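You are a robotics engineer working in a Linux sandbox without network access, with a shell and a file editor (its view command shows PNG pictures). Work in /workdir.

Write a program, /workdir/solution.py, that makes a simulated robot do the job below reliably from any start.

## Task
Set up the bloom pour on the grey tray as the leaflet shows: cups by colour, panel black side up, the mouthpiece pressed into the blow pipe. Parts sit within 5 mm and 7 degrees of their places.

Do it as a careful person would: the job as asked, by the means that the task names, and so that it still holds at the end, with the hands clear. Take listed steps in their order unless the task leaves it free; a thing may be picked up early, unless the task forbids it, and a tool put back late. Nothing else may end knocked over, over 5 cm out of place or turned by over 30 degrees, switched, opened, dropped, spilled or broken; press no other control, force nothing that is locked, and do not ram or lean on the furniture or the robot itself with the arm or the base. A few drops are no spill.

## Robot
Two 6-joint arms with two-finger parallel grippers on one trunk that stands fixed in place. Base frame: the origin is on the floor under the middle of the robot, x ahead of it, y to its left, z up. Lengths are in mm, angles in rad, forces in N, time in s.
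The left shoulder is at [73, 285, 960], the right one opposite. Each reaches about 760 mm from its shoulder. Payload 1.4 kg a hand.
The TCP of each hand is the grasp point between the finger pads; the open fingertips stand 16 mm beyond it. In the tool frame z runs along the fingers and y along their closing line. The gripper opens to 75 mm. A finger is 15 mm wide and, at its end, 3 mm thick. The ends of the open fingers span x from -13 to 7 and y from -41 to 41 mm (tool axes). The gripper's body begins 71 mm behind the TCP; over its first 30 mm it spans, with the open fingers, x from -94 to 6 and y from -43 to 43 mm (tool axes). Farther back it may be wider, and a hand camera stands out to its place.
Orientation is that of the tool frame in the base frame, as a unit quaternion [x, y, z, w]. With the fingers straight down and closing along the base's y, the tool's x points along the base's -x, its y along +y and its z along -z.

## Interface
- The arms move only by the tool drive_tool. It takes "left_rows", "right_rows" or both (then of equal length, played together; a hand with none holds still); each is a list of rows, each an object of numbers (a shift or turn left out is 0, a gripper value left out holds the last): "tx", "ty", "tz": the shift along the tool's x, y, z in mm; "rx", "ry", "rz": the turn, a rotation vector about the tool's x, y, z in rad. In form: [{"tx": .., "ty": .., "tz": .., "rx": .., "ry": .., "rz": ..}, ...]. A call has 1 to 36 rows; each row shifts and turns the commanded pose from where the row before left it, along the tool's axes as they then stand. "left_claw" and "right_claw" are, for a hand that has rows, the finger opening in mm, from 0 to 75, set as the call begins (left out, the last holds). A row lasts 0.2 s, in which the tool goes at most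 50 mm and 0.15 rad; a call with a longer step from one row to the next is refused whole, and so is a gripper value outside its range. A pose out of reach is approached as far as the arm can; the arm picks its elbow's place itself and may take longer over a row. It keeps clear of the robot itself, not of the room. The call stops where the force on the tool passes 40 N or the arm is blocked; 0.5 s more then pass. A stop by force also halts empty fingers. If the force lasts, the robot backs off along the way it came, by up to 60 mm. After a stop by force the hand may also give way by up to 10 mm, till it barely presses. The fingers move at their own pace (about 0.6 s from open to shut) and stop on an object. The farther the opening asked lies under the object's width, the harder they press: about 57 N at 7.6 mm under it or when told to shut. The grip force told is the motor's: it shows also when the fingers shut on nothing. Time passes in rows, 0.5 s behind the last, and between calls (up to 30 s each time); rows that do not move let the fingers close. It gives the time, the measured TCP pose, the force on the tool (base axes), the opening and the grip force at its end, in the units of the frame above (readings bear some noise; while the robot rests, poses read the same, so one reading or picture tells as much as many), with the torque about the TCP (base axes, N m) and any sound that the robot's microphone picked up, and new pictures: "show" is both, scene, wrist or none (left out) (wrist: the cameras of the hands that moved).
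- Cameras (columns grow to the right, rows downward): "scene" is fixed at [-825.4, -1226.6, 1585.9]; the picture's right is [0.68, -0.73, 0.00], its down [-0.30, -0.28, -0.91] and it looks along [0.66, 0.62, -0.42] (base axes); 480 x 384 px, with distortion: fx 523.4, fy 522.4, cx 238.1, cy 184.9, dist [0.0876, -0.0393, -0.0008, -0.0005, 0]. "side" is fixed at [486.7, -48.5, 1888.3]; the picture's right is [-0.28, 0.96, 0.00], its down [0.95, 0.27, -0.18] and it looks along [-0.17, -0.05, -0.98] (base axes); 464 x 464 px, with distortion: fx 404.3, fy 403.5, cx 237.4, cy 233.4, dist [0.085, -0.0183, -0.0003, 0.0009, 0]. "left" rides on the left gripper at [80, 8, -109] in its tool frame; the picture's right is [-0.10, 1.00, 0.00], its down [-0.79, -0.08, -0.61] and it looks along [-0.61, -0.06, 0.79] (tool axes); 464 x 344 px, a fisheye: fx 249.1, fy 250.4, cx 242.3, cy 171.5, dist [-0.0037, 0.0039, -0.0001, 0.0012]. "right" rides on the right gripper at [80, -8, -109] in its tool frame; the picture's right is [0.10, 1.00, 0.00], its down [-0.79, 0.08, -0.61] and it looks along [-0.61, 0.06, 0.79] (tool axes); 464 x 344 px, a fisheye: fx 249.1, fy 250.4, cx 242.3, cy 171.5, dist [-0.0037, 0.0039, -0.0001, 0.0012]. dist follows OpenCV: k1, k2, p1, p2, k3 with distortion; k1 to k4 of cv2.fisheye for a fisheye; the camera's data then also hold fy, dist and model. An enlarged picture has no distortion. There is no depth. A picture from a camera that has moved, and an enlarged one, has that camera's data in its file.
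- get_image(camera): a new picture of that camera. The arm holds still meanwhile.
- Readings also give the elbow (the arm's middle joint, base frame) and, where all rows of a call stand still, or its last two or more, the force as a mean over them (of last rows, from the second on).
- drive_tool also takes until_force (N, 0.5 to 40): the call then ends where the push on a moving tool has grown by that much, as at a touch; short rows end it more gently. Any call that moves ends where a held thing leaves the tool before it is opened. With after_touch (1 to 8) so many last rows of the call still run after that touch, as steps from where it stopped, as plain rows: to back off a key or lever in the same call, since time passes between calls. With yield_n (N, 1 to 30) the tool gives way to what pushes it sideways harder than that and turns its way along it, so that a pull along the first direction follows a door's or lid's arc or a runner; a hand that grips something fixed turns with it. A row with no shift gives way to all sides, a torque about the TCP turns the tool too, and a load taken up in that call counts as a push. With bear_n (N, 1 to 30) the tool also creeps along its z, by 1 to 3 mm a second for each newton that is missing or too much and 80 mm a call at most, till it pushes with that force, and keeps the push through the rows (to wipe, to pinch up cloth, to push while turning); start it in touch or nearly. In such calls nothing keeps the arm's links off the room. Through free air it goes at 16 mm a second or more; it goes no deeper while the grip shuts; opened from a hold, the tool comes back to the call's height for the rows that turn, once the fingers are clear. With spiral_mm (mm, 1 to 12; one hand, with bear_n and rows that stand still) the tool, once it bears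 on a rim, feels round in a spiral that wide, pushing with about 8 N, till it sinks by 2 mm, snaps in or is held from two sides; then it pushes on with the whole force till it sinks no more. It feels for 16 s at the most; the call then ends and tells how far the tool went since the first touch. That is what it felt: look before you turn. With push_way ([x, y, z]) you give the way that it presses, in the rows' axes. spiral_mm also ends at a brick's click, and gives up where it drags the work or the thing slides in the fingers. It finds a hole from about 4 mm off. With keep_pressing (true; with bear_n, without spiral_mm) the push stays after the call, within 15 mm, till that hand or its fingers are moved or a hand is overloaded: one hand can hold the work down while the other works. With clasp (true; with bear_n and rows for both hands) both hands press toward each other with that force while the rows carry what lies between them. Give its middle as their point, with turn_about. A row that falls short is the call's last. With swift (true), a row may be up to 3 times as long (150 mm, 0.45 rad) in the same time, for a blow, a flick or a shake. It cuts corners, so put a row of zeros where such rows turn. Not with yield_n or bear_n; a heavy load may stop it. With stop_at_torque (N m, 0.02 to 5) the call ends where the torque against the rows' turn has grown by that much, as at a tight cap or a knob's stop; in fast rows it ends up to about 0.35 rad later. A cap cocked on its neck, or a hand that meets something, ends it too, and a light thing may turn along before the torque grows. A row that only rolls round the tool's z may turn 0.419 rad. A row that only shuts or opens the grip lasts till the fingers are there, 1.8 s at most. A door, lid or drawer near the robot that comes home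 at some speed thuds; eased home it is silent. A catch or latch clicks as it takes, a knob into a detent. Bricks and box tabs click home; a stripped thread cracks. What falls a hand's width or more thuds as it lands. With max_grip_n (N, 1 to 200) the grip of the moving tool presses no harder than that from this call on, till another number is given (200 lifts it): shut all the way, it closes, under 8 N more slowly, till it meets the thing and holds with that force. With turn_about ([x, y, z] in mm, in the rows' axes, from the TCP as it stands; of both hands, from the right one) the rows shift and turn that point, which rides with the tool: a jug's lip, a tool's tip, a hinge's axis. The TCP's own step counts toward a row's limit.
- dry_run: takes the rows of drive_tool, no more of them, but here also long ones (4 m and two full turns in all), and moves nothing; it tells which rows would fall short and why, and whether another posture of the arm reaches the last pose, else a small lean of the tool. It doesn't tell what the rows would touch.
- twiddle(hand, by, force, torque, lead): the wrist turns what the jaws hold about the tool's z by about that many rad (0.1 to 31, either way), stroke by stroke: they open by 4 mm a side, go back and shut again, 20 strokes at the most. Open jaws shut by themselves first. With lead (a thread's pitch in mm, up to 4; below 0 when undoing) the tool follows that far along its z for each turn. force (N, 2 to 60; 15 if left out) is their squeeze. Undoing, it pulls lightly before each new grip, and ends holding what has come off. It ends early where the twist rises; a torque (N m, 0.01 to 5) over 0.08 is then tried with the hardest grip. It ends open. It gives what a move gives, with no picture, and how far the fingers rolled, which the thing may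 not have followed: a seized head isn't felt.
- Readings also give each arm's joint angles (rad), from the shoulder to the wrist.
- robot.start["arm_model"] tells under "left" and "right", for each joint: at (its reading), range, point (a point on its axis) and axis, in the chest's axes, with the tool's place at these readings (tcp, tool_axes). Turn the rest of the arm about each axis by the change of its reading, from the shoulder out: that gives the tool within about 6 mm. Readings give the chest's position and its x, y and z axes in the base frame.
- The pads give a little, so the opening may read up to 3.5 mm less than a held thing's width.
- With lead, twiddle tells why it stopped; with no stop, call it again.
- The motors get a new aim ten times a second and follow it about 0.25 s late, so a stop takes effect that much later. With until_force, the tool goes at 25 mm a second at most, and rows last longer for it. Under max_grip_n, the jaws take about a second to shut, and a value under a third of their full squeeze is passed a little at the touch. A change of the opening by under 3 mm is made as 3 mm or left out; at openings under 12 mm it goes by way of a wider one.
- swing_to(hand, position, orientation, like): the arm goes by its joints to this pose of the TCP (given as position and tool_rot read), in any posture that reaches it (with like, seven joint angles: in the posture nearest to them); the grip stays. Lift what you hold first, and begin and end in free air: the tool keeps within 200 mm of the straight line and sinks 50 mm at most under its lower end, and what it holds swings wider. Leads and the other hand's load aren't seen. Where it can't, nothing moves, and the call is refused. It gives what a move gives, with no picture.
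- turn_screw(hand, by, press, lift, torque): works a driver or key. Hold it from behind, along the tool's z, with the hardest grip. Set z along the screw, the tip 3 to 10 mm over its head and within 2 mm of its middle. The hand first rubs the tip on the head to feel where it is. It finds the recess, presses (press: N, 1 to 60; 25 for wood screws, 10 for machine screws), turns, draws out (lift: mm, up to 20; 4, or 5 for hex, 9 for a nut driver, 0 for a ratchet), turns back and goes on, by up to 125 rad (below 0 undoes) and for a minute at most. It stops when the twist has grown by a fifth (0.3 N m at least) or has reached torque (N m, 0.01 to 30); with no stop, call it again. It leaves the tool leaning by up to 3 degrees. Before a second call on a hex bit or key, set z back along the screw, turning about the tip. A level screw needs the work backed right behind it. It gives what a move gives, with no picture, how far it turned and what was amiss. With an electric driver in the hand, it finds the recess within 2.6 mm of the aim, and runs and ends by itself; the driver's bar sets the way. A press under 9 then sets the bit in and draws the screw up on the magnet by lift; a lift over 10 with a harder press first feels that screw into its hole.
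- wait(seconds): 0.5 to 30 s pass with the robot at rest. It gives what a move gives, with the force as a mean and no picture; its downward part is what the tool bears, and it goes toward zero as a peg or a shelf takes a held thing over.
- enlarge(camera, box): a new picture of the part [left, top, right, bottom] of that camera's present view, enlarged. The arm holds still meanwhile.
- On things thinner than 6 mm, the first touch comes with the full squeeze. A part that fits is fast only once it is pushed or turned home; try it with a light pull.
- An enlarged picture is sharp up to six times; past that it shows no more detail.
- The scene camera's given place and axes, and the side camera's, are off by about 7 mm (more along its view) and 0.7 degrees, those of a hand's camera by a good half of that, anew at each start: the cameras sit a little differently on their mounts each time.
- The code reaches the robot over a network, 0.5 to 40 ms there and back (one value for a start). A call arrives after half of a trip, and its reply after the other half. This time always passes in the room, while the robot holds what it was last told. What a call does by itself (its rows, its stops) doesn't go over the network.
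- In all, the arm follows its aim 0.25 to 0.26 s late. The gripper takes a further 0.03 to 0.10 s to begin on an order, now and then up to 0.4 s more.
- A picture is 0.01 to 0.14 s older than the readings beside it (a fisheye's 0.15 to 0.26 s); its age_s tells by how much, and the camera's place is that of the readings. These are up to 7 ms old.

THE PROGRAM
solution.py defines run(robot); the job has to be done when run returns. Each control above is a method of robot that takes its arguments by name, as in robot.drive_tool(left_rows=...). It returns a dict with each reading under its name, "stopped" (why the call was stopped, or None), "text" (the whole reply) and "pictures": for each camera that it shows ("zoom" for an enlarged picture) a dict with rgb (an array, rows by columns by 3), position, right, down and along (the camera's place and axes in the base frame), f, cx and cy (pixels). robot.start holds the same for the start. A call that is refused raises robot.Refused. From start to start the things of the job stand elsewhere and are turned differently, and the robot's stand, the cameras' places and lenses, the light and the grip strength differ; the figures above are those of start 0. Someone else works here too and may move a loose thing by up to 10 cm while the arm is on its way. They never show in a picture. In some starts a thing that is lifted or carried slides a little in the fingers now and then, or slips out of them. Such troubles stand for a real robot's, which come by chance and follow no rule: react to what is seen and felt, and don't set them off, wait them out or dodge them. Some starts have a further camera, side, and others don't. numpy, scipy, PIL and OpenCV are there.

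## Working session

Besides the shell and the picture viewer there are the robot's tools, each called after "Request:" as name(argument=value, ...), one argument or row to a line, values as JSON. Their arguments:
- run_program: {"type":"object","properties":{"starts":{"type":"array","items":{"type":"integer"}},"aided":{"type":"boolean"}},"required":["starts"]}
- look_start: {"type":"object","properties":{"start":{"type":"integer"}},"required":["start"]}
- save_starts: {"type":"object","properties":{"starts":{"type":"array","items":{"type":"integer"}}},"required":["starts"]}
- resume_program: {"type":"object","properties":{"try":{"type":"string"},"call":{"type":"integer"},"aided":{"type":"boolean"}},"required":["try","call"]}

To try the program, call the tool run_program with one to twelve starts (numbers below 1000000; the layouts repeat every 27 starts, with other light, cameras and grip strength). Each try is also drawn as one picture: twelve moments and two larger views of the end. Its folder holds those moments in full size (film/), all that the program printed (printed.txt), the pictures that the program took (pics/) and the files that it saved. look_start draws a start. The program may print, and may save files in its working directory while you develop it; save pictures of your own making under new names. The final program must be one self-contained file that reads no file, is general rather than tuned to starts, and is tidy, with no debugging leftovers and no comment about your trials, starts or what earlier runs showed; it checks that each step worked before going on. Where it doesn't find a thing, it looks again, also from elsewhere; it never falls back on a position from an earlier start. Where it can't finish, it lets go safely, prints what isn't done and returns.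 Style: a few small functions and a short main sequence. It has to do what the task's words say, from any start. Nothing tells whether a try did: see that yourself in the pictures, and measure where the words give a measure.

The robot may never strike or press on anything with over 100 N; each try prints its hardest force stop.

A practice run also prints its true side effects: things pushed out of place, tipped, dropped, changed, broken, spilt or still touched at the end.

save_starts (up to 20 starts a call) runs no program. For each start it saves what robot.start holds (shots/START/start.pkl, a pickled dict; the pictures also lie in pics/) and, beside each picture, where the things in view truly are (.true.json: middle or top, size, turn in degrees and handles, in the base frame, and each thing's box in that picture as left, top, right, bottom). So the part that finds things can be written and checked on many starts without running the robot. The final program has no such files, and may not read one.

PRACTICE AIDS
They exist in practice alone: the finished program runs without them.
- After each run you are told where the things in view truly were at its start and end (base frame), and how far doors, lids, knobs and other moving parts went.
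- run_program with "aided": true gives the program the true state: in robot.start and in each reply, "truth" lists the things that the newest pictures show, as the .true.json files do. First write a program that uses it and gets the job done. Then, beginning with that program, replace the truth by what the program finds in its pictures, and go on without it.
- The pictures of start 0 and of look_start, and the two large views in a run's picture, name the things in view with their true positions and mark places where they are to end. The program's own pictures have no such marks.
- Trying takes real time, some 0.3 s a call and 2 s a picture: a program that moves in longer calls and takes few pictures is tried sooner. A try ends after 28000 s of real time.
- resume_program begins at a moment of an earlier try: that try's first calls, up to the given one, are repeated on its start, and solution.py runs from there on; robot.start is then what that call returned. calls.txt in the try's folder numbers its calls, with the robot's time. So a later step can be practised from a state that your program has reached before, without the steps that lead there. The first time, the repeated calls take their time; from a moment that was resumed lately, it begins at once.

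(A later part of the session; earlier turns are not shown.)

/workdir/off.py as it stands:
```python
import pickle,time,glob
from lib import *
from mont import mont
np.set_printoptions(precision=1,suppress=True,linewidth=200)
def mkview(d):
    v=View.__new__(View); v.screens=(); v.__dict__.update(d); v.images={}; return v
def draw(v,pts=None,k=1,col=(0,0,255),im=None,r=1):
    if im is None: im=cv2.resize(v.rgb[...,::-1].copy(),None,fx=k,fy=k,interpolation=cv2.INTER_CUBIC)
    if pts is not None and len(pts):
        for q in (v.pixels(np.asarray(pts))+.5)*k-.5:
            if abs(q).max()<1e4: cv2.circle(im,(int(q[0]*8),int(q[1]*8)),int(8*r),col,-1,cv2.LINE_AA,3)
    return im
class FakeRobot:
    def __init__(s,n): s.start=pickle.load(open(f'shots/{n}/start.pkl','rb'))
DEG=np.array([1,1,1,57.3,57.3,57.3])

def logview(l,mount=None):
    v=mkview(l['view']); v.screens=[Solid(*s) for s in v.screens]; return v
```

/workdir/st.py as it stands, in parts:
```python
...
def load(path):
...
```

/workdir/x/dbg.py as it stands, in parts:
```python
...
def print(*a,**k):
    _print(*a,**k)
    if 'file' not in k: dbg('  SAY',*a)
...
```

```bash
cd /workdir; dmesg 2>&1 | tail -3; cat /sys/fs/cgroup/memory.events 2>/dev/null; sed -n 339,470p runs/074_start14/dbg.txt | cut -c1-190
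```

```text
bash: line 407: dmesg: command not found
== call 913 t1244 left stick [ 139.8 -192.2] -> [112.1  61.9   7.9] cost 30 yaw -0 pitch 50 h 88
  grip 22 -> 22.0 0.0N z 295.6
  #120 cal l 87/0.84 [-0.2 -1.  -0.1 -0.1 -0.  -0.1]
  #120 cal2 l 396/0.90 [-0.6 -0.6 -0.4 -0.1  0.   0.1]
  #120 refit stick 135/0.85 [ 0.1 -0.   0.2 -0.3  0.2 -0.1] -> [ 140.7 -191.7    0.7] yaw 0 lean 0.3 ERR[-0.8  0.5  0.7]
  creep 8mm n3  [ 0.4 -1.7  1.2] w1.9 f11 
  creep 65mm n20  [-0.7 -0.6 -0.4] w3.1 f14 
  #121 refit stick 67/0.96 [ 0.4 -0.1 -0.  -0.2  0.8 -0.3] -> [ 141.2 -193.5    0.3] yaw -0 lean 0.8 ERR[ 0.4 -1.4  0.3]
  creep 2mm n4  [-1.   0.8 -1.5] w3.3 f3 
  grip 0 -> 1.1 51.8N z 86.2
  took 1.1 51.8N z 86
  creep 45mm n18  [ 0.6 -0.8  3.9] w3.0 f4 
  #123 cal l 104/0.92 [-2.6 -1.2 -0.2 -0.1  0.4 -0.1]
  #123 cal2 l 531/0.77 [-0.2  0.4 -0.1  0.   0.1 -0. ]
  #123 refit white cup 127/0.91 [-0.  -0.1  0.1  0.   0.  -0. ] -> [112.7  62.6   5.1] yaw 179 lean 0.1 ERR[0.  0.5 0.1]
  #123 hold 101/0.81 [ 0.1  0.1  0.  -0.   0.1  0. ] ERR[2.6 1.3 1.6]
  creep 26mm n16  [-0.2  0.7  0.4] w2.4 f3 
  #125 cal l 85/0.80 [ 2.6  0.6  0.6  0.  -0.4  0.1]
  #125 cal2 l 506/0.73 [ 0.   0.9 -0.2  0.   0.2  0.2]
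  #125 refit white cup 139/0.87 [-0.  0. -0.  0.  0.  0.] -> [113.1  63.6   4.9] yaw -180 lean 0.1 ERR[ 0.3  1.5 -0.1]
  #125 hold 108/0.87 [ 0.1 -0.  -0.  -0.   0.1  0. ] ERR[ 0.6  1.1 -0.9]
  creep 4mm n4  [ 0.1  0.4 -0.8] w0.6 f8 
  creep 7mm n16  [-0.3  1.1 -0.7] w4.7 f2 
  creep 41mm n14  [-0.5  0.7  1.7] w1.7 f7 
  grip 16 -> 16.1 0.0N z 94.2
  creep 1mm n2  [0.5 0.  0.5] w0.0 f4 
  creep 35mm n12  [ 0.2 -0.7  0.1] w3.2 f4 
  #127 cal l 74/0.74 [ 2.2  0.1  1.9 -0.1 -0.3  0.1]
  #127 cal2 l 660/0.67 [-0.1  0.3  0.   0.1  0.3  0.1]
  #127 refit stick 71/0.53 [ 0.  -1.4  0.1 -0.1  0.1 -0.1] -> [111.7  63.5   8. ] yaw -87 lean 0.0 ERR[ 1.   3.4 -1. ]
  PUT stick misfit [1.3 3.3]
== call 1041 t1415 right stick [ 139.7 -274. ] -> [112.4  -0.7   8. ] cost 26 yaw -0 pitch 70 h 119
  grip 22 -> 22.0 0.0N z 294.3
  #129 cal r 26/0.79 [ 0.8 -0.1  0.7  0.  -0.1 -0. ]
  #129 cal2 r 156/0.84 [ 0.5 -0.6 -0.8  0.1  0.1 -0.1]
  #129 refit stick 116/0.74 [ 0.4  0.1 -0.4  0.1  0.8 -0. ] -> [ 139.9 -274.    -0.6] yaw -0 lean 0.8 ERR[-0.9 -0.2 -0.6]
  creep 8mm n2  [0.1 0.1 0.7] w3.4 f5 
  creep 65mm n10  [0.  1.  1.3] w3.1 f7 
  #130 refit stick 76/0.97 [ 0.6  0.1 -0.2  0.   1.5 -0. ] -> [ 140.4 -274.3   -0.6] yaw -0 lean 1.5 ERR[ 0.3 -0.4 -0.6]
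  creep 2mm n1  [ 0.4 -0.7  0. ] w0.6 f6 
  grip 0 -> 0.9 52.1N z 118.4
  took 0.9 52.1N z 118
  creep 45mm n7  [-0.  -0.5  0.1] w0.8 f3 
  #132 cal r 0/0.00 [ 0.1  0.2  0.3  0.  -0.   0. ]
  #132 cal2 r 106/0.84 [ 0.9  0.2  1.5  0.1 -0.3  0.1]
  #132 refit purple cup 0/0.00 [0. 0. 0. 0. 0. 0.] -> [112.4  -0.7   5. ] yaw -0 lean 0.2 ERR[-0.3  0.2  0. ]
  #132 hold 103/0.90 [-0.   0.2  0.  -0.4 -0.  -0. ] ERR[ 1.2 -1.  -0.1]
  creep 9mm n8  [ 0.1 -0.3  0.8] w1.6 f4 
  #134 cal r 22/0.81 [ 1.4  1.3  2.8  0.2 -0.3  0. ]
  #134 cal2 r 143/0.74 [-0.4 -0.7 -0.3  0.  -0.1  0. ]
  #134 refit purple cup 0/0.00 [0. 0. 0. 0. 0. 0.] -> [112.4  -0.7   5. ] yaw -0 lean 0.2 ERR[-0.3  0.2  0. ]
  #134 hold 106/0.93 [-0.   0.   0.  -0.2 -0.  -0.1] ERR[ 0.5 -1.9 -2.2]
  creep 2mm n10  [ 0.3 -0.6 -1.8] w6.8 f8 
  creep 6mm n10  [ 0.9 -0.   2.2] w3.1 f2 
  creep 44mm n14  [0.5 0.4 2.3] w2.1 f2 
  grip 16 -> 16.0 0.0N z 128.3
  creep 0mm n2  [0. 0. 0.] w0.0 f1 
  creep 35mm n10  [ 1.  -0.   0.2] w3.7 f10 
  #136 cal r 52/0.83 [ 0.1  0.   0.2  0.  -0.   0. ]
  #136 cal2 r 397/0.76 [-0.1 -0.8 -0.7  0.  -0.2 -0. ]
  #136 refit stick 87/0.67 [ 1.7 -0.  -1.  -3.3  5.6  2.5] -> [112.5   1.    7. ] yaw 89 lean 6.3 ERR[ 0.4  5.2 -2.4]
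  PUT stick misfit [9.  6.6]
== call 1134 t1541 left stick [112.5   1. ] -> [112.4  -0.7   8. ] cost 30 yaw -91 pitch 46 h 110
  grip 22 -> 22.0 0.0N z 303.0
  #138 cal l 8/0.07 [ 0.1 -0.1  0.1 -0.  -0.   0. ]
  #138 cal2 l 414/0.74 [-24.5   0.   -9.5  -0.2   3.9   0.5]
  #138 refit stick 30/0.52 [-0.2  0.2  0.1 -1.2 -0.4  0.1] -> [112.2   0.8   7.1] yaw 89 lean 6.7 ERR[-1.3  4.6 -2.3]
  creep 21mm n12  [-1.2  1.  -0.3] w2.8 f10 
  creep 66mm n22  [-0.9  0.7 -2.9] w3.6 f5 
  #139 refit stick 7/0.18 [-0.1 -1.   0.   0.2 -0.2 -0.1] -> [112.2   0.8   7.1] yaw 89 lean 6.7 ERR[-1.3  4.6 -2.3]
  creep 3mm n2  [-0.1  0.3  1.7] w0.9 f5 
  grip 0 -> 1.1 52.5N z 118.4
  took 1.1 52.5N z 118
  creep 45mm n14  [ 1.1 -0.6  1.1] w1.2 f2 
  #141 cal l 97/0.81 [-3.   1.1 -2.3  0.2  0.5  0. ]
  #141 cal2 l 297/0.87 [-0.7  1.  -0.6  0.1  0.1  0.2]
  #141 refit purple cup 93/0.92 [-0. -0. -0. -0.  0. -0.] -> [111.5   0.8   4.7] yaw -0 lean 0.2 ERR[ 0.8  0.6 -0.3]
  #141 hold 127/0.80 [-0.4  0.4  0.1  0.2 -0.8 -0. ] ERR[6.3 1.4 4. ]
  creep 30mm n26  [-0.5  0.8 -0. ] w3.3 f2 
  #143 cal l 117/0.91 [ 2.1  0.4  0.2 -0.  -0.3  0.1]
  #143 cal2 l 312/0.85 [-0.3  0.4 -0.1  0.1  0.   0. ]
  #143 refit purple cup 123/0.78 [ 0.   0.   0.   0.   0.  -0.1] -> [111.6   0.4   4.8] yaw -7 lean 0.2 ERR[ 1.   0.2 -0.2]
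  #143 hold 109/0.69 [-0.   0.2  0.1  0.2  0.1 -0. ] ERR[ 0.6  1.9 -2.1]
  creep 3mm n34 FAIL [25.1 -5.7  1. ] w22.8 f4 
  creep 27mm n14 FAIL [26.3 -3.6 16.8] w7.5 f3 
  creep 27mm n14 FAIL [ 30.4  -4.  -20.9] w15.3 f2 
  #145 cal l 100/0.73 [ 2.6 -0.9 -0.8 -0.1 -0.3  0.1]
  #145 cal2 l 432/0.74 [ 0.1 -1.6 -1.1  0.2  0.2  0.2]
  #145 refit purple cup 191/0.77 [-0.  -0.1 -0.2  0.  -0.   0.3] -> [111.8  -1.2   3.8] yaw -1 lean 0.3 ERR[ 0.1 -0.5 -1.2]
  #145 hold 135/0.85 [-0.  -0.1 -0.  -0.1  0.1  0.1] ERR[ 2.9  1.  -0.9]
  creep 30mm n30  [ 1.1 -0.8 -0.4] w15.7 f11 
  #147 cal l 120/0.92 [ 1.  -0.2  0.3 -0.  -0.1  0. ]
  #147 cal2 l 243/0.71 [-0.2  0.6 -0.1  0.   0.   0.1]
  #147 refit purple cup 75/0.31 [-4.5 -3.   1.4  0.1  0.1 -5. ] -> [111.8  -1.2   3.8] yaw -1 lean 0.3 ERR[ 6.1 -1.5 -6.2]
  #147 hold 94/0.81 [-0.   0.1  0.  -0.1  0.1 -0.1] ERR[ 0.9  2.3 -2.3]
  creep 2mm n14  [1.  0.8 1.9] w1.6 f10 
  creep 10mm n18 FAIL [ 5.  -1.1  3.3] w6.7 f4 
  creep 19mm n12  [-0.8  0.2 -1.5] w3.7 f4 
  #149 cal l 99/0.73 [ 3.5 -0.2  1.4 -0.1 -0.5  0.1]
  #149 cal2 l 279/0.77 [ 0.4 -0.3 -0.5  0.1  0.1  0. ]
  #149 refit purple cup 54/0.30 [-9.6  3.  -0.3 -0.1 -0.1  6. ] -> [111.8  -1.2   3.8] yaw -1 lean 0.3 ERR[ 6.1 -1.5 -6.2]
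  #149 hold 128/0.81 [-0.  -0.1 -0.  -0.  -0.1 -0. ] ERR[ 2.   2.1 -2.8]
  creep 8mm n10  [-0.  -0.2  0.8] w6.6 f2 
  #151 cal l 115/0.90 [-0.3 -0.7  0.2 -0.1  0.  -0. ]
  #151 cal2 l 247/0.73 [-0.4  0.7 -0.   0.1  0.1  0.1]
  #151 refit purple cup 76/0.30 [16.5 -9.3  1.2  0.2  0.2  9.3] -> [111.8  -1.2   3.8] yaw -1 lean 0.3 ERR[ 6.1 -1.5 -6.2]
  #151 hold 92/0.77 [-0.   0.   0.   0.   0.1  0. ] ERR[ 0.6  2.4 -2.7]
  creep 4mm n14  [ 2.1 -0.7 -0.3] w3.7 f12 
  creep 8mm n28 FAIL [ 7.9 -0.9  2.5] w7.2 f2 
  creep 21mm n12  [-1.9 -0.4  0.1] w1.8 f3 
  SAY the stick does not go into its place
  #153 cal l 91/0.76 [-0.8 -0.2 -0.4  0.   0.1 -0. ]
  #153 cal2 l 266/0.67 [-0.3  0.1 -0.4  0.1  0.   0. ]
  #153 hold 119/0.88 [-0.1 -0.  -0.  -0.1 -0.  -0.1] ERR[ 1.2  2.4 -2.6]
  creep 13mm n26 FAIL [8.4 0.  4.3] w6.4 f6 
  #155 cal l 79/0.71 [-2.2 -0.6 -0.4 -0.   0.3 -0.1]
  #155 cal2 l 275/0.66 [-1.   1.6  0.4  0.1  0.1  0.2]
  #155 hold 114/0.90 [ 0.  -0.  -0.  -0.2  0.   0.1] ERR[ 0.9  3.3 -1.4]
  creep 14mm n14 FAIL [13.2 -1.2  6. ] w3.9 f3 
  creep 19mm n14 FAIL [15.6 -2.8 11.8] w3.6 f3 
  creep 19mm n26 FAIL [ 6.9 -1.2  0.3] w4.0 f4 
  #157 cal l 87/0.76 [ 1.3 -0.7  1.1 -0.1 -0.2 -0. ]
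  #157 cal2 l 268/0.68 [-0.2  0.3 -0.4  0.  -0.   0.1]
  #157 hold 122/0.88 [-0.1  0.   0.   0.2  0.  -0.1] ERR[ 2.   2.6 -2.7]
  creep 11mm n16 FAIL [ 7.8 -0.5  4.8] w4.4 f4 
  #159 cal l 77/0.69 [-1.7 -0.6 -0.4 -0.   0.3 -0.1]
  #159 cal2 l 277/0.67 [-0.7  0.2 -0.4 -0.  -0.1  0.1]
  #159 hold 112/0.89 [ 0.   0.  -0.  -0.1  0.1  0.1] ERR[ 2.   2.4 -1.7]
  creep 13mm n28 FAIL [12.  -1.5  4.5] w5.1 f3 
  creep 17mm n14 FAIL [14.2 -0.  10.9] w3.1 f3 
  creep 18mm n38  [3.6 0.5 1.4] w4.6 f5 
  #161 cal l 86/0.75 [-0.5  0.1 -0.5  0.   0.1 -0. ]
```

```bash
cd /workdir; cat > mv2.py <<'EOF'
import pickle,sys,numpy as np
np.set_printoptions(precision=0,suppress=True,linewidth=200)
M=pickle.load(open(sys.argv[1]+'/moves.pkl','rb')); a,b=map(int,sys.argv[2:4])
for m in M:
    if a<=m['call']<=b: print(m['call'],m['side'][0],len(m['aims']),f"t{m['t']:.1f}",'mot',m['motors']*1000,'aim-mot',(m['aims'][-1]-m['motors'])*1000,'F',np.array(m['force']),m['stopped'] or '')
EOF
python - <<'EOF'
import pickle
L,_=pickle.load(open('/workdir/runs/074_start14/log.pkl','rb')) if 0 else (None,None)
EOF
python - <<'EOF'
import sys; sys.path.insert(0,'/workdir')
import pickle, lib, __main__
for k in dir(lib): setattr(__main__,k,getattr(lib,k))
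L,_=pickle.load(open('/workdir/runs/074_start14/log.pkl','rb'))
print([(i,L[i]['call']) for i in range(134,147)])
print(lib.JOINT_LOW,lib.JOINT_HIGH)
EOF
cat sh2.py
```

```text
[(134, 1082), (135, 1132), (136, 1133), (137, 1138), (138, 1139), (139, 1174), (140, 1194), (141, 1195), (142, 1222), (143, 1223), (144, 1286), (145, 1287), (146, 1318)]
[-2.5   -1.536  0.035 -1.536 -1.535 -2.059] [2.5   2.059 3.054 1.536 1.535 2.059]
from off import *
import sys
# overlays of the tray marks and logged things on logged views: RUN cols scale idx...
LOG=pickle.load(open(sys.argv[1]+'/log.pkl','rb'))[0]
marks=tray_shape()[0]; K={k.name:k for k in (CUP,BOTTLE,POT,PANEL,STICK,PIPE,MOUTHPIECE)}
k=float(sys.argv[3]); ims=[]
for i in [int(a) for a in sys.argv[4:]]:
    l=LOG[i]; v=logview(l); kk=k*464/v.rgb.shape[1]
    th=[]
    for n,p,pose in l['things']:
        t=Thing(K[n],pose)
        if p: t.shape=cup_shape(p,True)
        th.append(t)
    sol=[s for t in th for s in t.solids]
    im=draw(v,visible_edges(v,marks,np.eye(4),sol)[:,POINT],kk,(0,0,255),r=0.7)
    for t in th:
        e=visible_edges(v,t.shape,t.pose,[s for o in th if o is not t for s in o.solids])
        draw(v,carry(t.pose,e[:,POINT]),kk,(0,255,0),im,0.7)
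    im=im[::-1,::-1].copy(); cv2.putText(im,f"{i} {l['tag'][:40]}",(3,14),0,0.5,(0,255,255),1); ims.append(im)
mont(ims,'v/a.png',int(sys.argv[2]),1)
```

```bash
cd /workdir; python mv2.py runs/074_start14 1196 1262 | awk 'NR<3 || $3==1 && NR%2==0 || $3>2' | cut -c1-150; python sh2.py runs/074_start14 3 1 131 132 135 136 138 143
```

```text
1196 l 2 t1143.7 mot [-180. 1040.  576. 1374.  649. 1323.] aim-mot [ -1. -28.  14. -19. -14. -14.] F [ 6. -0. -0.] 
1197 l 2 t1144.4 mot [-180. 1047.  560. 1382.  649. 1323.] aim-mot [ -1. -35.  30. -27. -14. -14.] F [ 4. -0.  0.] 
```

View /workdir/v/a.png

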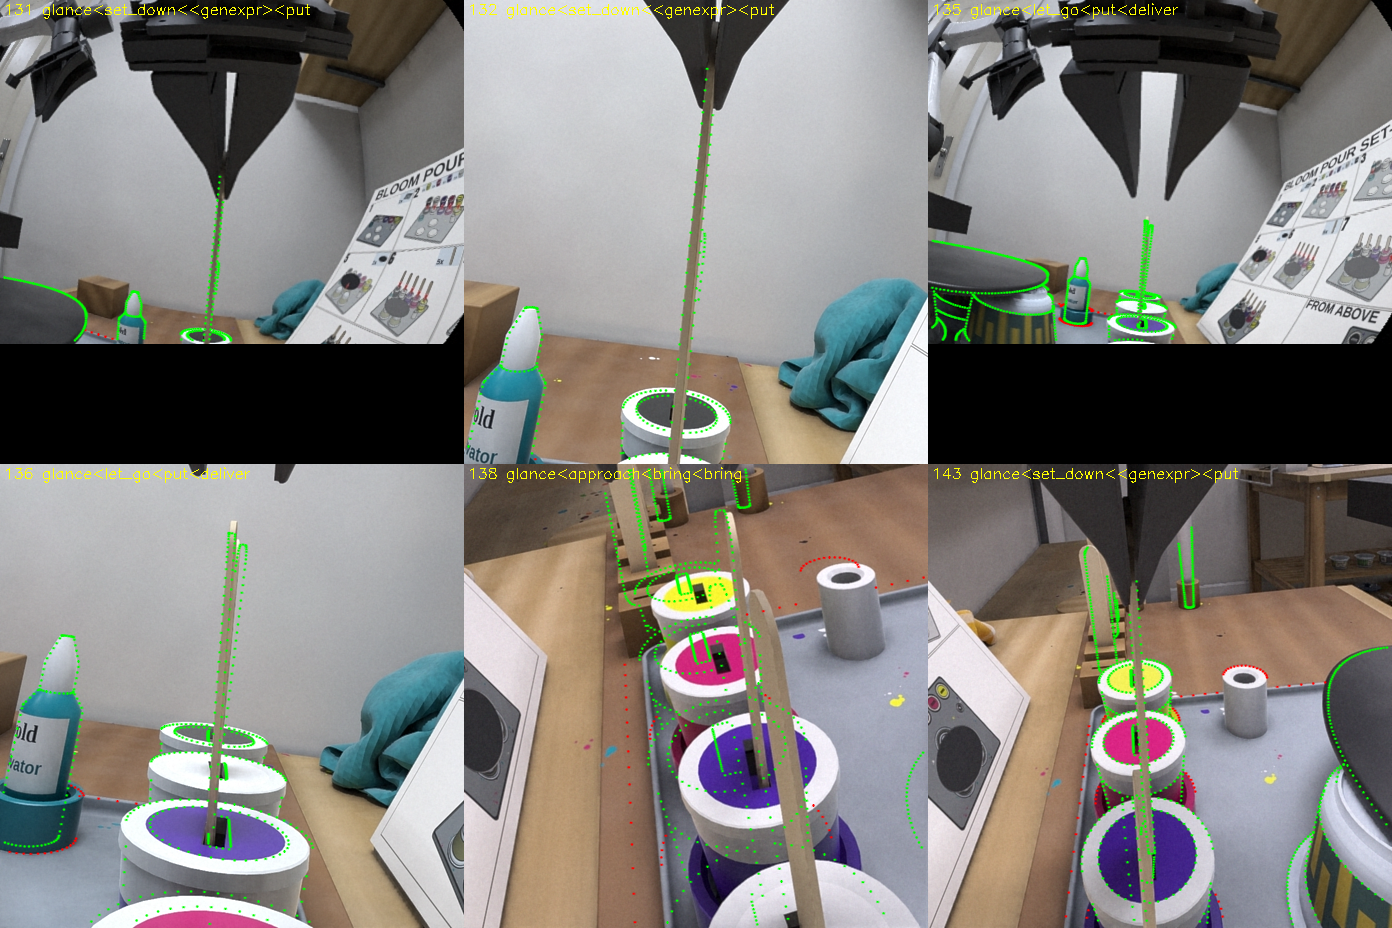

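```bash
cd /workdir; python mv2.py runs/074_start14 1125 1262 | cut -c1-150 | awk '$1<1143 || $1>1212'
```

```text
1125 r 2 t1085.7 mot [ 543. 1119. 1004.   -5. -885. -433.] aim-mot [ -8. -38.  25. -33. -14.  -8.] F [ 9.  6. -1.] 
1126 r 2 t1086.4 mot [ 541. 1115. 1009.  -10. -887. -435.] aim-mot [ -6. -34.  20. -28. -12.  -6.] F [ 8.  6. -2.] 
1127 r 2 t1087.1 mot [ 531. 1093. 1049.  -19. -894. -440.] aim-mot [ -8. -38.  22. -30. -16.  -8.] F [ 9.  6. -3.] 
1128 r 2 t1087.8 mot [ 529. 1087. 1061.  -35. -896. -440.] aim-mot [ -6. -32.  10. -14. -14.  -8.] F [ 9.  6. -2.] 
1129 r 3 t1088.7 mot [ 517. 1061. 1093.  -33. -904. -447.] aim-mot [ -5. -29.  10.  18. -17. -11.] F [ 8.  5. -2.] 
1130 r 3 t1089.6 mot [ 508. 1051. 1108.  -26. -918. -459.] aim-mot [ -4. -34.  18.  13. -13.  -9.] F [ 8.  5. -3.] 
1131 r 7 t1091.3 mot [ 459.  951. 1239.  -21. -958. -499.] aim-mot [ -5. -34.  16.  12. -11. -12.] F [ 7.  4. -3.] 
1134 r 18 t1095.6 mot [ -17. -447. 2033. 1080.  -37.   16.] aim-mot [ -2.  -5. -21.  44.  22.   0.] F [ 0.  0. -3.] 
1135 l 2 t1096.7 mot [  -5. -447. 2002. 1192.  -19.   47.] aim-mot [  3.   5.  14. -23.  16.  19.] F [ 1. -1.  3.] 
1136 l 4 t1098.0 mot [  -5. -447. 2005. 1183.  -16.   54.] aim-mot [  3.   5.  11. -14.  13.  12.] F [ 2. -1.  2.] 
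1137 l 19 t1102.2 mot [ -24. 1066.  637. 1473.  765. 1604.] aim-mot [-5. 15. -2. 12. 18. 19.] F [5. 1. 3.] 
1140 l 2 t1104.1 mot [ -26. 1058.  679. 1461.  765. 1602.] aim-mot [ -4. -27.   2. -15.  18. -10.] F [7. 1. 0.] 
1141 l 2 t1104.8 mot [ -26. 1058.  677. 1461.  765. 1600.] aim-mot [ -4. -27.   4. -15.  18.  -8.] F [6. 1. 0.] 
1142 l 2 t1105.5 mot [ -26. 1065.  654. 1461.  765. 1600.] aim-mot [ -4. -41.   0. -23.  18.  -9.] F [ 2.  1. -2.] 
1213 l 2 t1155.8 mot [-171. 1002.  696. 1314.  629. 1325.] aim-mot [  6.  22.  17. -14. -10.   8.] F [-0. -1.  2.] 
1214 l 2 t1156.5 mot [-171. 1004.  703. 1311.  630. 1321.] aim-mot [  6.  24.  13. -14.  15. -15.] F [-1.  0.  2.] 
1215 l 2 t1157.2 mot [-171. 1004.  707. 1309.  630. 1318.] aim-mot [  6.  24.   9. -12.  15. -12.] F [ 0. -1.  2.] 
1216 l 2 t1157.9 mot [-171. 1004.  707. 1309.  630. 1316.] aim-mot [  6.  24.   9. -13.  18. -10.] F [0. 0. 2.] 
1217 l 2 t1158.6 mot [-171. 1004.  707. 1309.  630. 1316.] aim-mot [  6.  24.   9. -13.  18. -10.] F [ 0. -0.  3.] 
1218 l 2 t1159.3 mot [-171. 1007.  700. 1312.  630. 1316.] aim-mot [  6.  21.  16. -19.  21. -10.] F [-2. -1.  0.] 
1219 l 2 t1160.0 mot [-171. 1007.  700. 1312.  630. 1316.] aim-mot [  6.  21.  16. -19.  21. -10.] F [-3. -0.  1.] 
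1220 l 2 t1160.8 mot [-169. 1002.  712. 1304.  637. 1316.] aim-mot [  4.  26.   4. -11.  17. -10.] F [1. 0. 3.] 
1221 l 2 t1161.5 mot [-169. 1004.  710. 1304.  641. 1316.] aim-mot [  4.  24.   6. -11.  13. -10.] F [ 0. -0.  2.] 
1224 l 2 t1162.6 mot [-169. 1011.  696. 1311.  641. 1326.] aim-mot [  4.  26. -11.  12.  15.  18.] F [-5.  0. -0.] 
1225 l 2 t1163.3 mot [-169. 1011.  696. 1311.  641. 1330.] aim-mot [  4.  26. -11.  12.  15.  14.] F [-5.  0. -0.] 
1226 l 2 t1164.0 mot [-169. 1033.  661. 1342.  642. 1351.] aim-mot [  4.  23. -11.  14.  19.  15.] F [-10.   0.  -2.] 
1227 l 2 t1164.7 mot [-169. 1031.  668. 1342.  642. 1356.] aim-mot [  4.  25. -18.  14.  19.  10.] F [-10.   0.  -1.] 
1228 l 2 t1165.4 mot [-169. 1061.  600. 1386.  648. 1374.] aim-mot [ 4. 20. -4. 14. 18. 18.] F [-10.   1.  -1.] 
1229 l 2 t1166.1 mot [-169. 1063.  592. 1395.  649. 1381.] aim-mot [ 4. 18.  4.  5. 17. 11.] F [-7. -0. -1.] 
1230 l 2 t1166.9 mot [-169. 1093.  541. 1433.  653. 1410.] aim-mot [  4.  27. -24.  24.  17.  20.] F [-9.  0. -2.] 
1231 l 2 t1167.6 mot [-169. 1089.  531. 1433.  655. 1417.] aim-mot [  4.  31. -14.  24.  15.  13.] F [-2. -1.  1.] 
1232 l 2 t1168.3 mot [-169. 1087.  522. 1438.  653. 1424.] aim-mot [  4.  38.  -5.  28. -17.   6.] F [-1. -1.  2.] 
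1233 l 2 t1169.0 mot [-169. 1087.  545. 1435.  649. 1422.] aim-mot [  4.  38. -28.  31. -13.   8.] F [-3.  0.  0.] 
1234 l 2 t1169.8 mot [-169. 1173.  426. 1520.  653. 1445.] aim-mot [  4.  16. -22.  16.  19.  19.] F [-4. -0. -1.] 
1235 l 2 t1170.5 mot [-169. 1210.  394. 1545.  655. 1450.] aim-mot [  4. -21.  10.  -9.  17.  14.] F [ 8. -2. -0.] 
1236 l 2 t1171.2 mot [-169. 1189.  384. 1527.  655. 1461.] aim-mot [  4. -33.  34.  -3.  17.   7.] F [ 7. -2.  0.] 
1237 l 2 t1171.9 mot [-169. 1187.  389. 1525.  655. 1464.] aim-mot [  4. -31.  29.  -1.  17.   4.] F [ 8. -1.  1.] 
1238 l 2 t1172.6 mot [-169. 1148.  440. 1484.  655. 1463.] aim-mot [  4. -11.  -4.  39.  17. -24.] F [ 9. -1.  1.] 
1239 l 2 t1173.3 mot [-169. 1147.  452. 1504.  655. 1452.] aim-mot [  4. -10. -16.  19.  17. -13.] F [-5.  0. -2.] 
1240 l 2 t1174.0 mot [-168. 1134.  457. 1494.  660. 1447.] aim-mot [  3.  55. -40.  42.  12.  -9.] F [-4.  1.  2.] 
1241 l 2 t1174.7 mot [-168. 1203.  365. 1567.  662. 1449.] aim-mot [  3. -14.  52. -31.  10. -11.] F [ 5. -0.  4.] 
1242 l 2 t1175.5 mot [-164. 1159.  403. 1515.  669. 1452.] aim-mot [ -1.  -3.  41.  -4. -30.  11.] F [ 6. -2.  5.] 
1243 l 2 t1176.2 mot [-164. 1159.  419. 1515.  669. 1452.] aim-mot [ -1.  -3.  25.  -4. -30.  11.] F [ 2. -0.  4.] 
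1244 l 2 t1177.0 mot [-169. 1222.  332. 1546.  651. 1468.] aim-mot [ -7.  22. -26. -10. -19.  16.] F [-4.  2.  0.] 
1245 l 2 t1177.7 mot [-169. 1223.  290. 1546.  648. 1477.] aim-mot [ -7.  21.  16. -10. -16.   7.] F [-0. -0.  2.] 
1246 l 2 t1178.4 mot [-173. 1203.  319. 1532.  649. 1473.] aim-mot [ -6.   7.  -3.   4.  25. -14.] F [-4.  2.  1.] 
1247 l 2 t1179.1 mot [-175. 1206.  300. 1541.  653. 1473.] aim-mot [ -4.   4.  16.  -5.  21. -14.] F [-2. -0.  0.] 
1248 l 2 t1179.8 mot [-173. 1208.  346. 1524.  658. 1470.] aim-mot [ -6.   6. -26.  12.  19. -13.] F [5. 0. 1.] 
1249 l 2 t1180.5 mot [-173. 1194.  349. 1499.  660. 1470.] aim-mot [ -6.  20. -29.  37.  17. -13.] F [5. 1. 2.] 
1250 l 2 t1181.2 mot [-175. 1199.  332. 1504.  658. 1468.] aim-mot [ -4.  25. -37.  32. -23. -11.] F [-2.  1.  1.] 
1251 l 2 t1181.9 mot [-175. 1199.  335. 1506.  655. 1466.] aim-mot [ -4.  25. -40.  30. -20.  -9.] F [-5.  1. -0.] 
1252 l 2 t1182.6 mot [-175. 1192.  339. 1501.  653. 1471.] aim-mot [ -4.  40. -60.  35. -20.  11.] F [-6.  2. -1.] 
1253 l 2 t1183.4 mot [-175. 1206.  318. 1518.  649. 1473.] aim-mot [ -4.  26. -39.  18. -16.   9.] F [-2.  1.  1.] 
1254 l 2 t1184.2 mot [-175. 1196.  333. 1503.  651. 1473.] aim-mot [ -4.  40. -60.  33.  24.  10.] F [-3.  1. -0.] 
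1255 l 2 t1184.8 mot [-175. 1197.  325. 1508.  656. 1477.] aim-mot [ -4.  39. -52.  28.  19.   6.] F [-3.  1.  1.] 
1256 l 2 t1185.6 mot [-175. 1227.  311. 1527.  658. 1473.] aim-mot [ -4.  18. -42.   9.  18. -17.] F [2. 1. 0.] 
1257 l 2 t1186.3 mot [-175. 1216.  305. 1510.  662. 1466.] aim-mot [ -4.  29. -36.  26.  14. -10.] F [2. 1. 3.] 
1258 l 2 t1187.0 mot [-175. 1201.  333. 1489.  663. 1464.] aim-mot [-4. -1. 19. -8. 13. -8.] F [-3.  2.  0.] 
1259 l 2 t1187.7 mot [-175. 1208.  305. 1501.  663. 1464.] aim-mot [ -4.  -8.  47. -20.  13.  -8.] F [0. 1. 2.] 
1260 l 2 t1188.5 mot [-175. 1197.  344. 1487.  662. 1470.] aim-mot [ -4.  -0.  21.  17. -23.   9.] F [ 4. -1.  3.] 
1261 l 2 t1189.2 mot [-175. 1169.  403. 1457.  662. 1471.] aim-mot [ -4.  28. -38.  47. -23.   8.] F [0. 0. 2.] 
1262 l 2 t1189.9 mot [-175. 1196.  358. 1485.  662. 1471.] aim-mot [ -4.  20. -30.  41. -25.   8.] F [ 2. -0.  1.] 
```

```bash
cd /workdir; cat src/f_find.py; grep -n "def best_fit" -A16 src/c_vision.py; cat off.py | head -40
```

```text
# ---------------------------------------------------------------- looking, and finding the tray and the parts

def find_tray(bench, hand):
    """Finds the tray under the hand, and so gives the arm's model its first correction."""
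    for position, yaw in (((220, -200, 40), -20), ((280, -260, 50), -40), ((200, -120, 50), 0)):
        hand.move(hand.own(position, yaw, 0))
        if not hand.find_fingers():
            continue
        view, offsets, guesses = hand.picture(), grid_offsets(140, 180, 5), []
        for turned in turn(2, np.radians(np.arange(-12, 13, 3))):
            scores = match_scores(view, placed(bench.marks.outline(view.pose[:3, 3])[::4], turned), 3, offsets)
            guesses.append((scores.max(), shift(offsets[scores.argmax()]) @ turned))
        pose = max(guesses, key=lambda guess: guess[0])[1]
        for _ in range(2):
            fit = Fit([view], bench.marks, pose, doubt(20, 5), (), WIDE)
            pose = fit.pose
        if fit.seen > 150 and fit.share > 0.55:
            weight, camera = np.linalg.inv(doubt(3, 1)), inverse(pose) @ view.pose
            for k in range(4):
                hand.learn(weight, weight @ step_between(np.eye(4), hand.camera @ inverse(camera)), doubt(8 / 2 ** k, 3 / 2 ** k))
            hand.calibrate([view], bench.marks, (), FIT_NOISE)
            return
    raise Trouble("the tray was not found")


def glance(bench, hand, points=None):
    """The hand's picture, or its part round some points, with all that the robot itself screens."""
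    view = hand.picture(points)
    view.screens += [solid.at(inverse(view.pose)) for solid in bench.robot_parts(hand)]
    return view


def look(bench, hand, points=np.zeros((0, 3))):
    """A picture, and an enlargement of the points if it shows them.

    The arm's model is corrected by the tray's marks and, where few of them show, by the things that stand about.
    """
    views = [glance(bench, hand)]
    if len(shown := points[views[0].holds(views[0].pixels(points), -10)]) > 1:
        views.append(glance(bench, hand, shown))
    bench.follow_loads()
    fit = hand.calibrate(views, bench.marks, bench.solids(), FIT_NOISE)
    if not fit.good or fit.seen < 180:
        bench.follow_loads()
        standing = [thing for thing in bench.things if thing.kind in (CUP, POT, BOTTLE) and thing.steady]
        hand.calibrate(views[:1], together(standing), bench.solids(*standing) + bench.fixtures, doubt(0.8, 0.15))
    for view in views:
        view.pose = hand.camera
    bench.follow_loads()
    return views


def together(things):
    shape = Shape()
    for thing in things:
        shape.add(thing.shape, thing.pose)
    return shape


SIGHT = np.array([-0.34, 0.0, 0.94])


def go_to_see(bench, hand, points, distance, earlier=(), *without):
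    """Takes the hand to where it sees the points and the tray well, away from the places of earlier views."""
    middle = np.mean(points, 0)
    turns = np.array([pointing(yaw, pitch) for yaw in ALL_ROUND for pitch in np.radians((-30, -15, 0, 15, 30, 45))])
    poses = np.vstack([shift(middle) @ turns @ shift(-share * distance * SIGHT - hand.mount[:3, 3]) for share in (0.85, 1, 1.2)])
    poses = poses[bench.slack(hand, poses, hand.gap, bench.obstacles(hand)) > 10]
    marks, solids, costs = bench.marks.outline(900 * Z)[::12, POINT], bench.solids(*without) + bench.robot_parts(hand), []
    for pose in poses:
        hand.lens.pose = pose @ hand.mount
        eye = hand.lens.pose[:3, 3]
        shown, tray = (np.mean(hand.lens.shows(each, 10) & ~hidden(each, eye, solids, 0)) for each in (points, marks))
        sameness = sum(np.exp(-np.linalg.norm(eye - view.pose[:3, 3]) / 90) for view in earlier)
        effort = np.linalg.norm(step_between(hand.pose, pose) * np.repeat((1, 150), 3)) / 1500
        slant = 1 - unit(eye - middle)[2]
        costs.append(2 * sameness + effort + 2 * slant + np.linalg.norm(eye - middle) / distance - 2 * min(0.4, tray) - 3 * shown)
    for pose in poses[np.argsort(costs)[:5]]:
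        try:
            bench.travel(hand, pose)
        except NoWay:
            continue
        return
    raise NoWay(f"the {hand.side} arm finds no place to look from")


def look_over(bench, hand, spot, half, earlier, *without):
    """A picture of a square of the board."""
    go_to_see(bench, hand, patch(spot, half), 220 + half, earlier, *without)
    return look(bench, hand)[0]


def patch(middle, half):
    return grid_offsets(half, half, half / 2) + (*middle[:2], 20)


def explore(bench, hand):
    """Calibrates the arm over the tray, and returns views of its side of the board."""
    find_tray(bench, hand)
    views = []
    for x, y in ((0, 0), (0, 60), (-60, 290), (60, 290), (-60, 310), (80, 310)):
        views.append(look_over(bench, hand, (x, y * hand.sign), 105, views))
    bench.park(hand)
    return views


TILE = 45


def within_sight(views, point):
    return [view for view in views if np.linalg.norm(view.pose[:3, 3] - point) < 520]


def likely_poses(views, shape, tiles, yaws, others):
    """For each tile and yaw the pose where the shape matches the views best; the best come first."""
    offsets, guesses = grid_offsets(TILE // 2 - 1, TILE // 2 - 1, 3), []
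    for tile, yaw in itertools.product(tiles, yaws):
        pose, scores = shift(tile) @ turn(2, yaw), np.zeros(len(offsets))
        for view in within_sight(views, tile):
            edges = visible_edges(view, shape, pose, others)
            sparse = edges[::len(edges) // 60 + 1]
            if len(edges):
                scores += match_scores(view, placed(sparse, pose), 2, offsets) * len(edges) / len(sparse)
        guesses.append((-scores.max(), shift(offsets[scores.argmax()]) @ pose))
    return [pose for _, pose in sorted(guesses, key=lambda guess: guess[0])]


STANDING, PROPPED = doubt((5, 5, 0.5), (0.3, 0.3, 15)), doubt((3, 3, 2.5), (3.5, 3.5, 1))


def search(bench, views, kind, shape, tiles, count, *lost):
    """The poses of up to `count` standing things of a shape, apart from the known ones; a lost one may stand on something."""
    others, tried, found = bench.solids(*lost), [np.full(3, np.inf)], []
    taken = [thing.pose[:3, 3] for thing in bench.things if thing not in lost]
    yaws = np.arange(0, np.pi, np.pi / 5) if kind in (PANEL, STICK) else [0]
    leniency = 0.16 if lost and kind is POT else 0
    for pose in likely_poses(views, shape, tiles, yaws, others):
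        if len(tried) <= 2 * count + 6 and np.linalg.norm(np.array(tried) - pose[:3, 3], axis=1).min() > 9:
            tried.append(pose[:3, 3])
            near = within_sight(views, pose[:3, 3])
            fits = [Fit(near, shape, Fit(near, shape, pose, STANDING, others).pose, STANDING, others)]
            if lost and not kind.holder:
                fits.append(Fit(near, shape, best_fit(near, shape, raised(pose, 5), PROPPED, others).pose, PROPPED, others))
            for fit, pose, trust in zip(fits, (upright(fits[0].pose), fits[-1].pose), (1, 0.8)):
                match = pose_scores(near, shape, fit.pose, np.zeros((1, 6)), others, 0.5)[0]
                if fit.seen > 60 and fit.share > 0.55 - leniency and match > (0.28 - leniency) * fit.expected:
                    found.append((match * fit.share * trust, pose))
    poses = []
    for _, pose in sorted(found, key=lambda each: -each[0]):
        if len(poses) < count and all(np.linalg.norm(pose[:3, 3] - spot) > 22 for spot in taken):
            poses.append(pose)
            taken.append(pose[:3, 3])
    return poses


LID_COLOURS = {"yellow": (0.9, 0.9, 0.2), "pink": (0.85, 0.2, 0.45), "purple": (0.4, 0.25, 0.75),
               "white": (1, 1, 1), "black": (0.2, 0.2, 0.2)}


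def lid_colour(bench, views, cup):
    """The colour of the lid's middle against its white rim, from the views that glint least."""
    ratios = []
    for view in within_sight(views, cup.pose[:3, 3]):
        circles = [carry(cup.pose, radius * spokes(24) + 50 * Z) for radius in (15.5, 22)]
        shown = view.shows(circles[1]) & ~hidden(circles[1], view.pose[:3, 3], bench.solids(cup), 1)
        if shown.mean() > 0.6:
            middle, rim = (np.median(view.colours(view.pixels(circle[shown])), 0) for circle in circles)
            ratios.append(middle / rim)
    return np.percentile(ratios, 25, axis=0) if ratios else np.full(3, 0.6)


def with_slot_found(views, pose, others):
    """The pose of a cup, turned to where the views from above show its slot."""
    steps = np.outer(np.radians(sorted(range(-90, 90, 3), key=abs)), np.r_[0, 0, 0, Z])
    steep = [view for view in views if unit(view.pose[:3, 3] - carry(pose, [50 * Z])[0])[2] > 0.3]
    return pose @ moved_by(steps[pose_scores(steep, slot_shape(), pose, steps, others, 0.8).argmax()])


def name_cups(bench, views):
    cups = bench.all(CUP)
    colours = np.array([lid_colour(bench, views, cup) for cup in cups])
    for k, paint in zip(*linear_sum_assignment(((colours[:, None] - list(LID_COLOURS.values())) ** 2).sum(2))):
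        cup = cups[k]
        cup.paint = list(LID_COLOURS)[paint]
        cup.shape = cup_shape(cup.paint, slot=True)
        cup.put(with_slot_found(within_sight(views, cup.pose[:3, 3]), cup.pose, bench.solids(cup)))


def reconcile(bench, views):
    """Lets the views and the things found in them correct each other."""
    landmarks = together(bench.things).add(bench.marks)
    for view in views:
        if (fit := Fit([view], landmarks, np.eye(4), doubt(2, 0.4), bench.holders)).good:
            view.pose = inverse(fit.pose) @ view.pose
    for thing in bench.things:
        near = within_sight(views, thing.pose[:3, 3])
        if thing.kind is STICK:
            follow_holder(bench, near, thing)
        elif (fit := Fit(near, thing.shape, thing.pose, doubt((2, 2, 0.2), (0.2, 0.2, 4)), bench.solids(thing))).good:
            thing.put(upright(fit.pose))


def find_things(bench, views, tiles):
    """Adds the things that are still missing, as far as the views show them; tells whether all are there."""
    for kind in KINDS * 2:
        if (missing := kind.count - len(bench.all(kind))):
            for pose in search(bench, views, kind, kind.sought, tiles + kind.level * Z, missing):
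                bench.add(Thing(kind, pose))
            reconcile(bench, views)
    return all(len(bench.all(kind)) == kind.count for kind in KINDS)


def survey(bench):
    """Finds the tray and every part, with more views of the board for as long as a part is missing."""
    views = [view for hand in bench.hands for view in explore(bench, hand)]
    tiles = grid_offsets(4 * TILE, 10 * TILE, TILE)
    beside_tray = tiles[np.abs(tiles[:, 1]) > 150]
    for y in (380, 230, 300, 80, None):
        if find_things(bench, views, beside_tray if y == 380 else tiles):
            name_cups(bench, views)
            bench.unexplored = []
            return
        for hand in bench.hands if y else ():
            for x in (-100, 100):
                views.append(look_over(bench, hand, (x, y * hand.sign), 70, views))
            bench.park(hand)
    raise Trouble("not found: " + ", ".join(kind.name for kind in KINDS if len(bench.all(kind)) < kind.count))


# ---------------------------------------------------------------- keeping track of the parts

def outline_points(thing):
    return carry(thing.pose, thing.kind.skin)


def follow_holder(bench, views, stick):
    """A stick's own outline tells little of its turn, but the holder that it stands in does."""
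    foot = carry(stick.pose, [15 * Z])
    others = [solid for solid in bench.solids() if solid.distance(foot)[0] > 0 or solid in stick.solids]
    fit = best_fit(views, STICK.holder, upright(stick.pose), doubt((2.5, 2.5, 1), (0.3, 0.3, 6)), others)
    if fit.good:
        stick.put(upright(fit.pose))


def refit(bench, views, thing):
    """Measures a resting thing anew, near where it was; returns the fit."""
    others, wobble = bench.solids(thing) + bench.fixtures, max(thing.kind.wobble, 0.4 * np.degrees(lean(thing.pose)))
    if thing.kind is STICK and not (thing.place and thing.place.base):
        follow_holder(bench, views, thing)
    spread = doubt((2.5, 2.5, 1), (wobble, wobble, 0.7 if thing.kind is STICK else 5))
    fit = best_fit(views, thing.shape, thing.pose, spread, others)
    if fit.good and thing.kind is CUP:
        turned = with_slot_found(views, fit.pose, others)
        fit = Fit(views, thing.shape, turned, doubt(1, (0.2, 0.2, 4)), others)
    if fit.good:
        thing.put(fit.pose)
        thing.steady = True
    return fit


def measure_hold(bench, views, hand):
    """Measures how the thing sits in the fingers.

    It can slide along the pads and swing about their line, which shows only as long as its foot is in the picture.
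    """
    thing = hand.held
    squeeze = np.diag([1, 0.95 if thing.kind is POT else 1, 1, 1])
    shape = Shape().add(thing.shape, squeeze @ hand.hold)
    free = 1 if hand.sees(hand.hold[:3, 3]) else 0.1
    spread = doubt(3, 1.2) if thing.kind is PANEL else doubt((1.5 * free, 0.6, 1.5 * free), (0.8, 2.5 * free, 1))
    fit = best_fit(views, shape, hand.pose, spread, bench.solids(thing) + bench.fixtures)
    if fit.good:
        hand.hold = inverse(hand.pose) @ fit.pose @ hand.hold
        thing.put(hand.pose @ hand.hold)
    return fit


def is_gone(bench, views, thing):
    spread = doubt(1.5, (thing.kind.wobble, thing.kind.wobble, 0.5))
    return best_fit(views, thing.shape, thing.pose, spread, bench.solids(thing) + bench.fixtures).refuted


def sightings(bench, views, thing, within):
    """The pose, if any, where the views show the thing standing, up to so far (mm) from where it was."""
    tiles = grid_offsets(4 * TILE, 10 * TILE, TILE)
    tiles[:, 2] = np.where(over_tray(tiles), PANEL_PLACE[2] if thing.kind is PANEL else FLOOR, thing.kind.level)
    near = tiles[np.linalg.norm((tiles - thing.pose[:3, 3])[:, :2], axis=1) < within]
    return search(bench, views, thing.kind, cup_shape(thing.paint) if thing.paint else thing.kind.sought, near, 1, thing)


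def found_at(bench, views, thing, pose, sighted=False):
    last = thing.pose
    thing.put(pose)
    if refit(bench, views, thing).good or sighted:
        thing.place = thing.place if pose is last else None
        return True
    thing.put(last)
    return False


def relocate(bench, thing, *hints):
    """Looks for a thing that was not seen where it should be: there and around first, then all over the board."""
    spot, views, thing.steady = thing.pose[:3, 3] * (1, 1, 0), [], False
    bench.unexplored = [Solid(box(spot - (130, 130, 0), spot + (130, 130, thing.kind.level + np.ptp(thing.kind.corners[:, 2]))))]
    hands = sorted(bench.hands, key=lambda hand: -hand.sign * spot[1])
    looks = [(hands[0], spot)] * 3 + [(hand, (x, y * hand.sign)) for hand in hands for y in (300, 60) for x in (-70, 70)]
    for count, (hand, at) in enumerate(looks):
        bench.park(bench.other(hand))
        views.append(look_over(bench, hand, at, 100, views, thing))
        within = 170 if count < 3 else 1000
        if (any(found_at(bench, views, thing, pose) for pose in hints or [thing.pose])
                or count and any(found_at(bench, views, thing, pose, True) for pose in sightings(bench, views, thing, within))
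                or count == 2 and thing.place and not is_gone(bench, views, thing)):
            bench.unexplored = []
            return
    raise Lost(f"the {thing} was not found again")
178:def best_fit(views, shape, guess, spread, others):
179-    """A fit near the guess or, where that is poor, a clearly better one from the best of many poses farther off."""
180-    fits = [Fit(views, shape, guess, spread, others)]
181-    if fits[0].share < 0.7 and fits[0].expected > 20:
182-        steps = np.random.default_rng(0).multivariate_normal(np.zeros(6), 6 * spread, 2500)
183-        for start in steps[np.argsort(-pose_scores(views, shape, guess, steps, others, 2.5))[:3]]:
184-            fits.append(Fit(views, shape, guess, 6 * spread, others, start=start))
185-    return max(fits, key=lambda each: each.seen * each.share * (1.3 if each is fits[0] else 1))
186-
187-
188-def grid_offsets(half_x, half_y, step):
189-    x, y = np.meshgrid(np.arange(-half_x, half_x + 0.1, step), np.arange(-half_y, half_y + 0.1, step))
190-    return np.stack([x.ravel(), y.ravel(), 0 * x.ravel()], 1)
191-
192-
import pickle,time,glob
from lib import *
from mont import mont
np.set_printoptions(precision=1,suppress=True,linewidth=200)
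def mkview(d):
    v=View.__new__(View); v.screens=(); v.__dict__.update(d); v.images={}; return v
def draw(v,pts=None,k=1,col=(0,0,255),im=None,r=1):
    if im is None: im=cv2.resize(v.rgb[...,::-1].copy(),None,fx=k,fy=k,interpolation=cv2.INTER_CUBIC)
    if pts is not None and len(pts):
        for q in (v.pixels(np.asarray(pts))+.5)*k-.5:
            if abs(q).max()<1e4: cv2.circle(im,(int(q[0]*8),int(q[1]*8)),int(8*r),col,-1,cv2.LINE_AA,3)
    return im
class FakeRobot:
    def __init__(s,n): s.start=pickle.load(open(f'shots/{n}/start.pkl','rb'))
DEG=np.array([1,1,1,57.3,57.3,57.3])

def logview(l,mount=None):
    v=mkview(l['view']); v.screens=[Solid(*s) for s in v.screens]; return v
```

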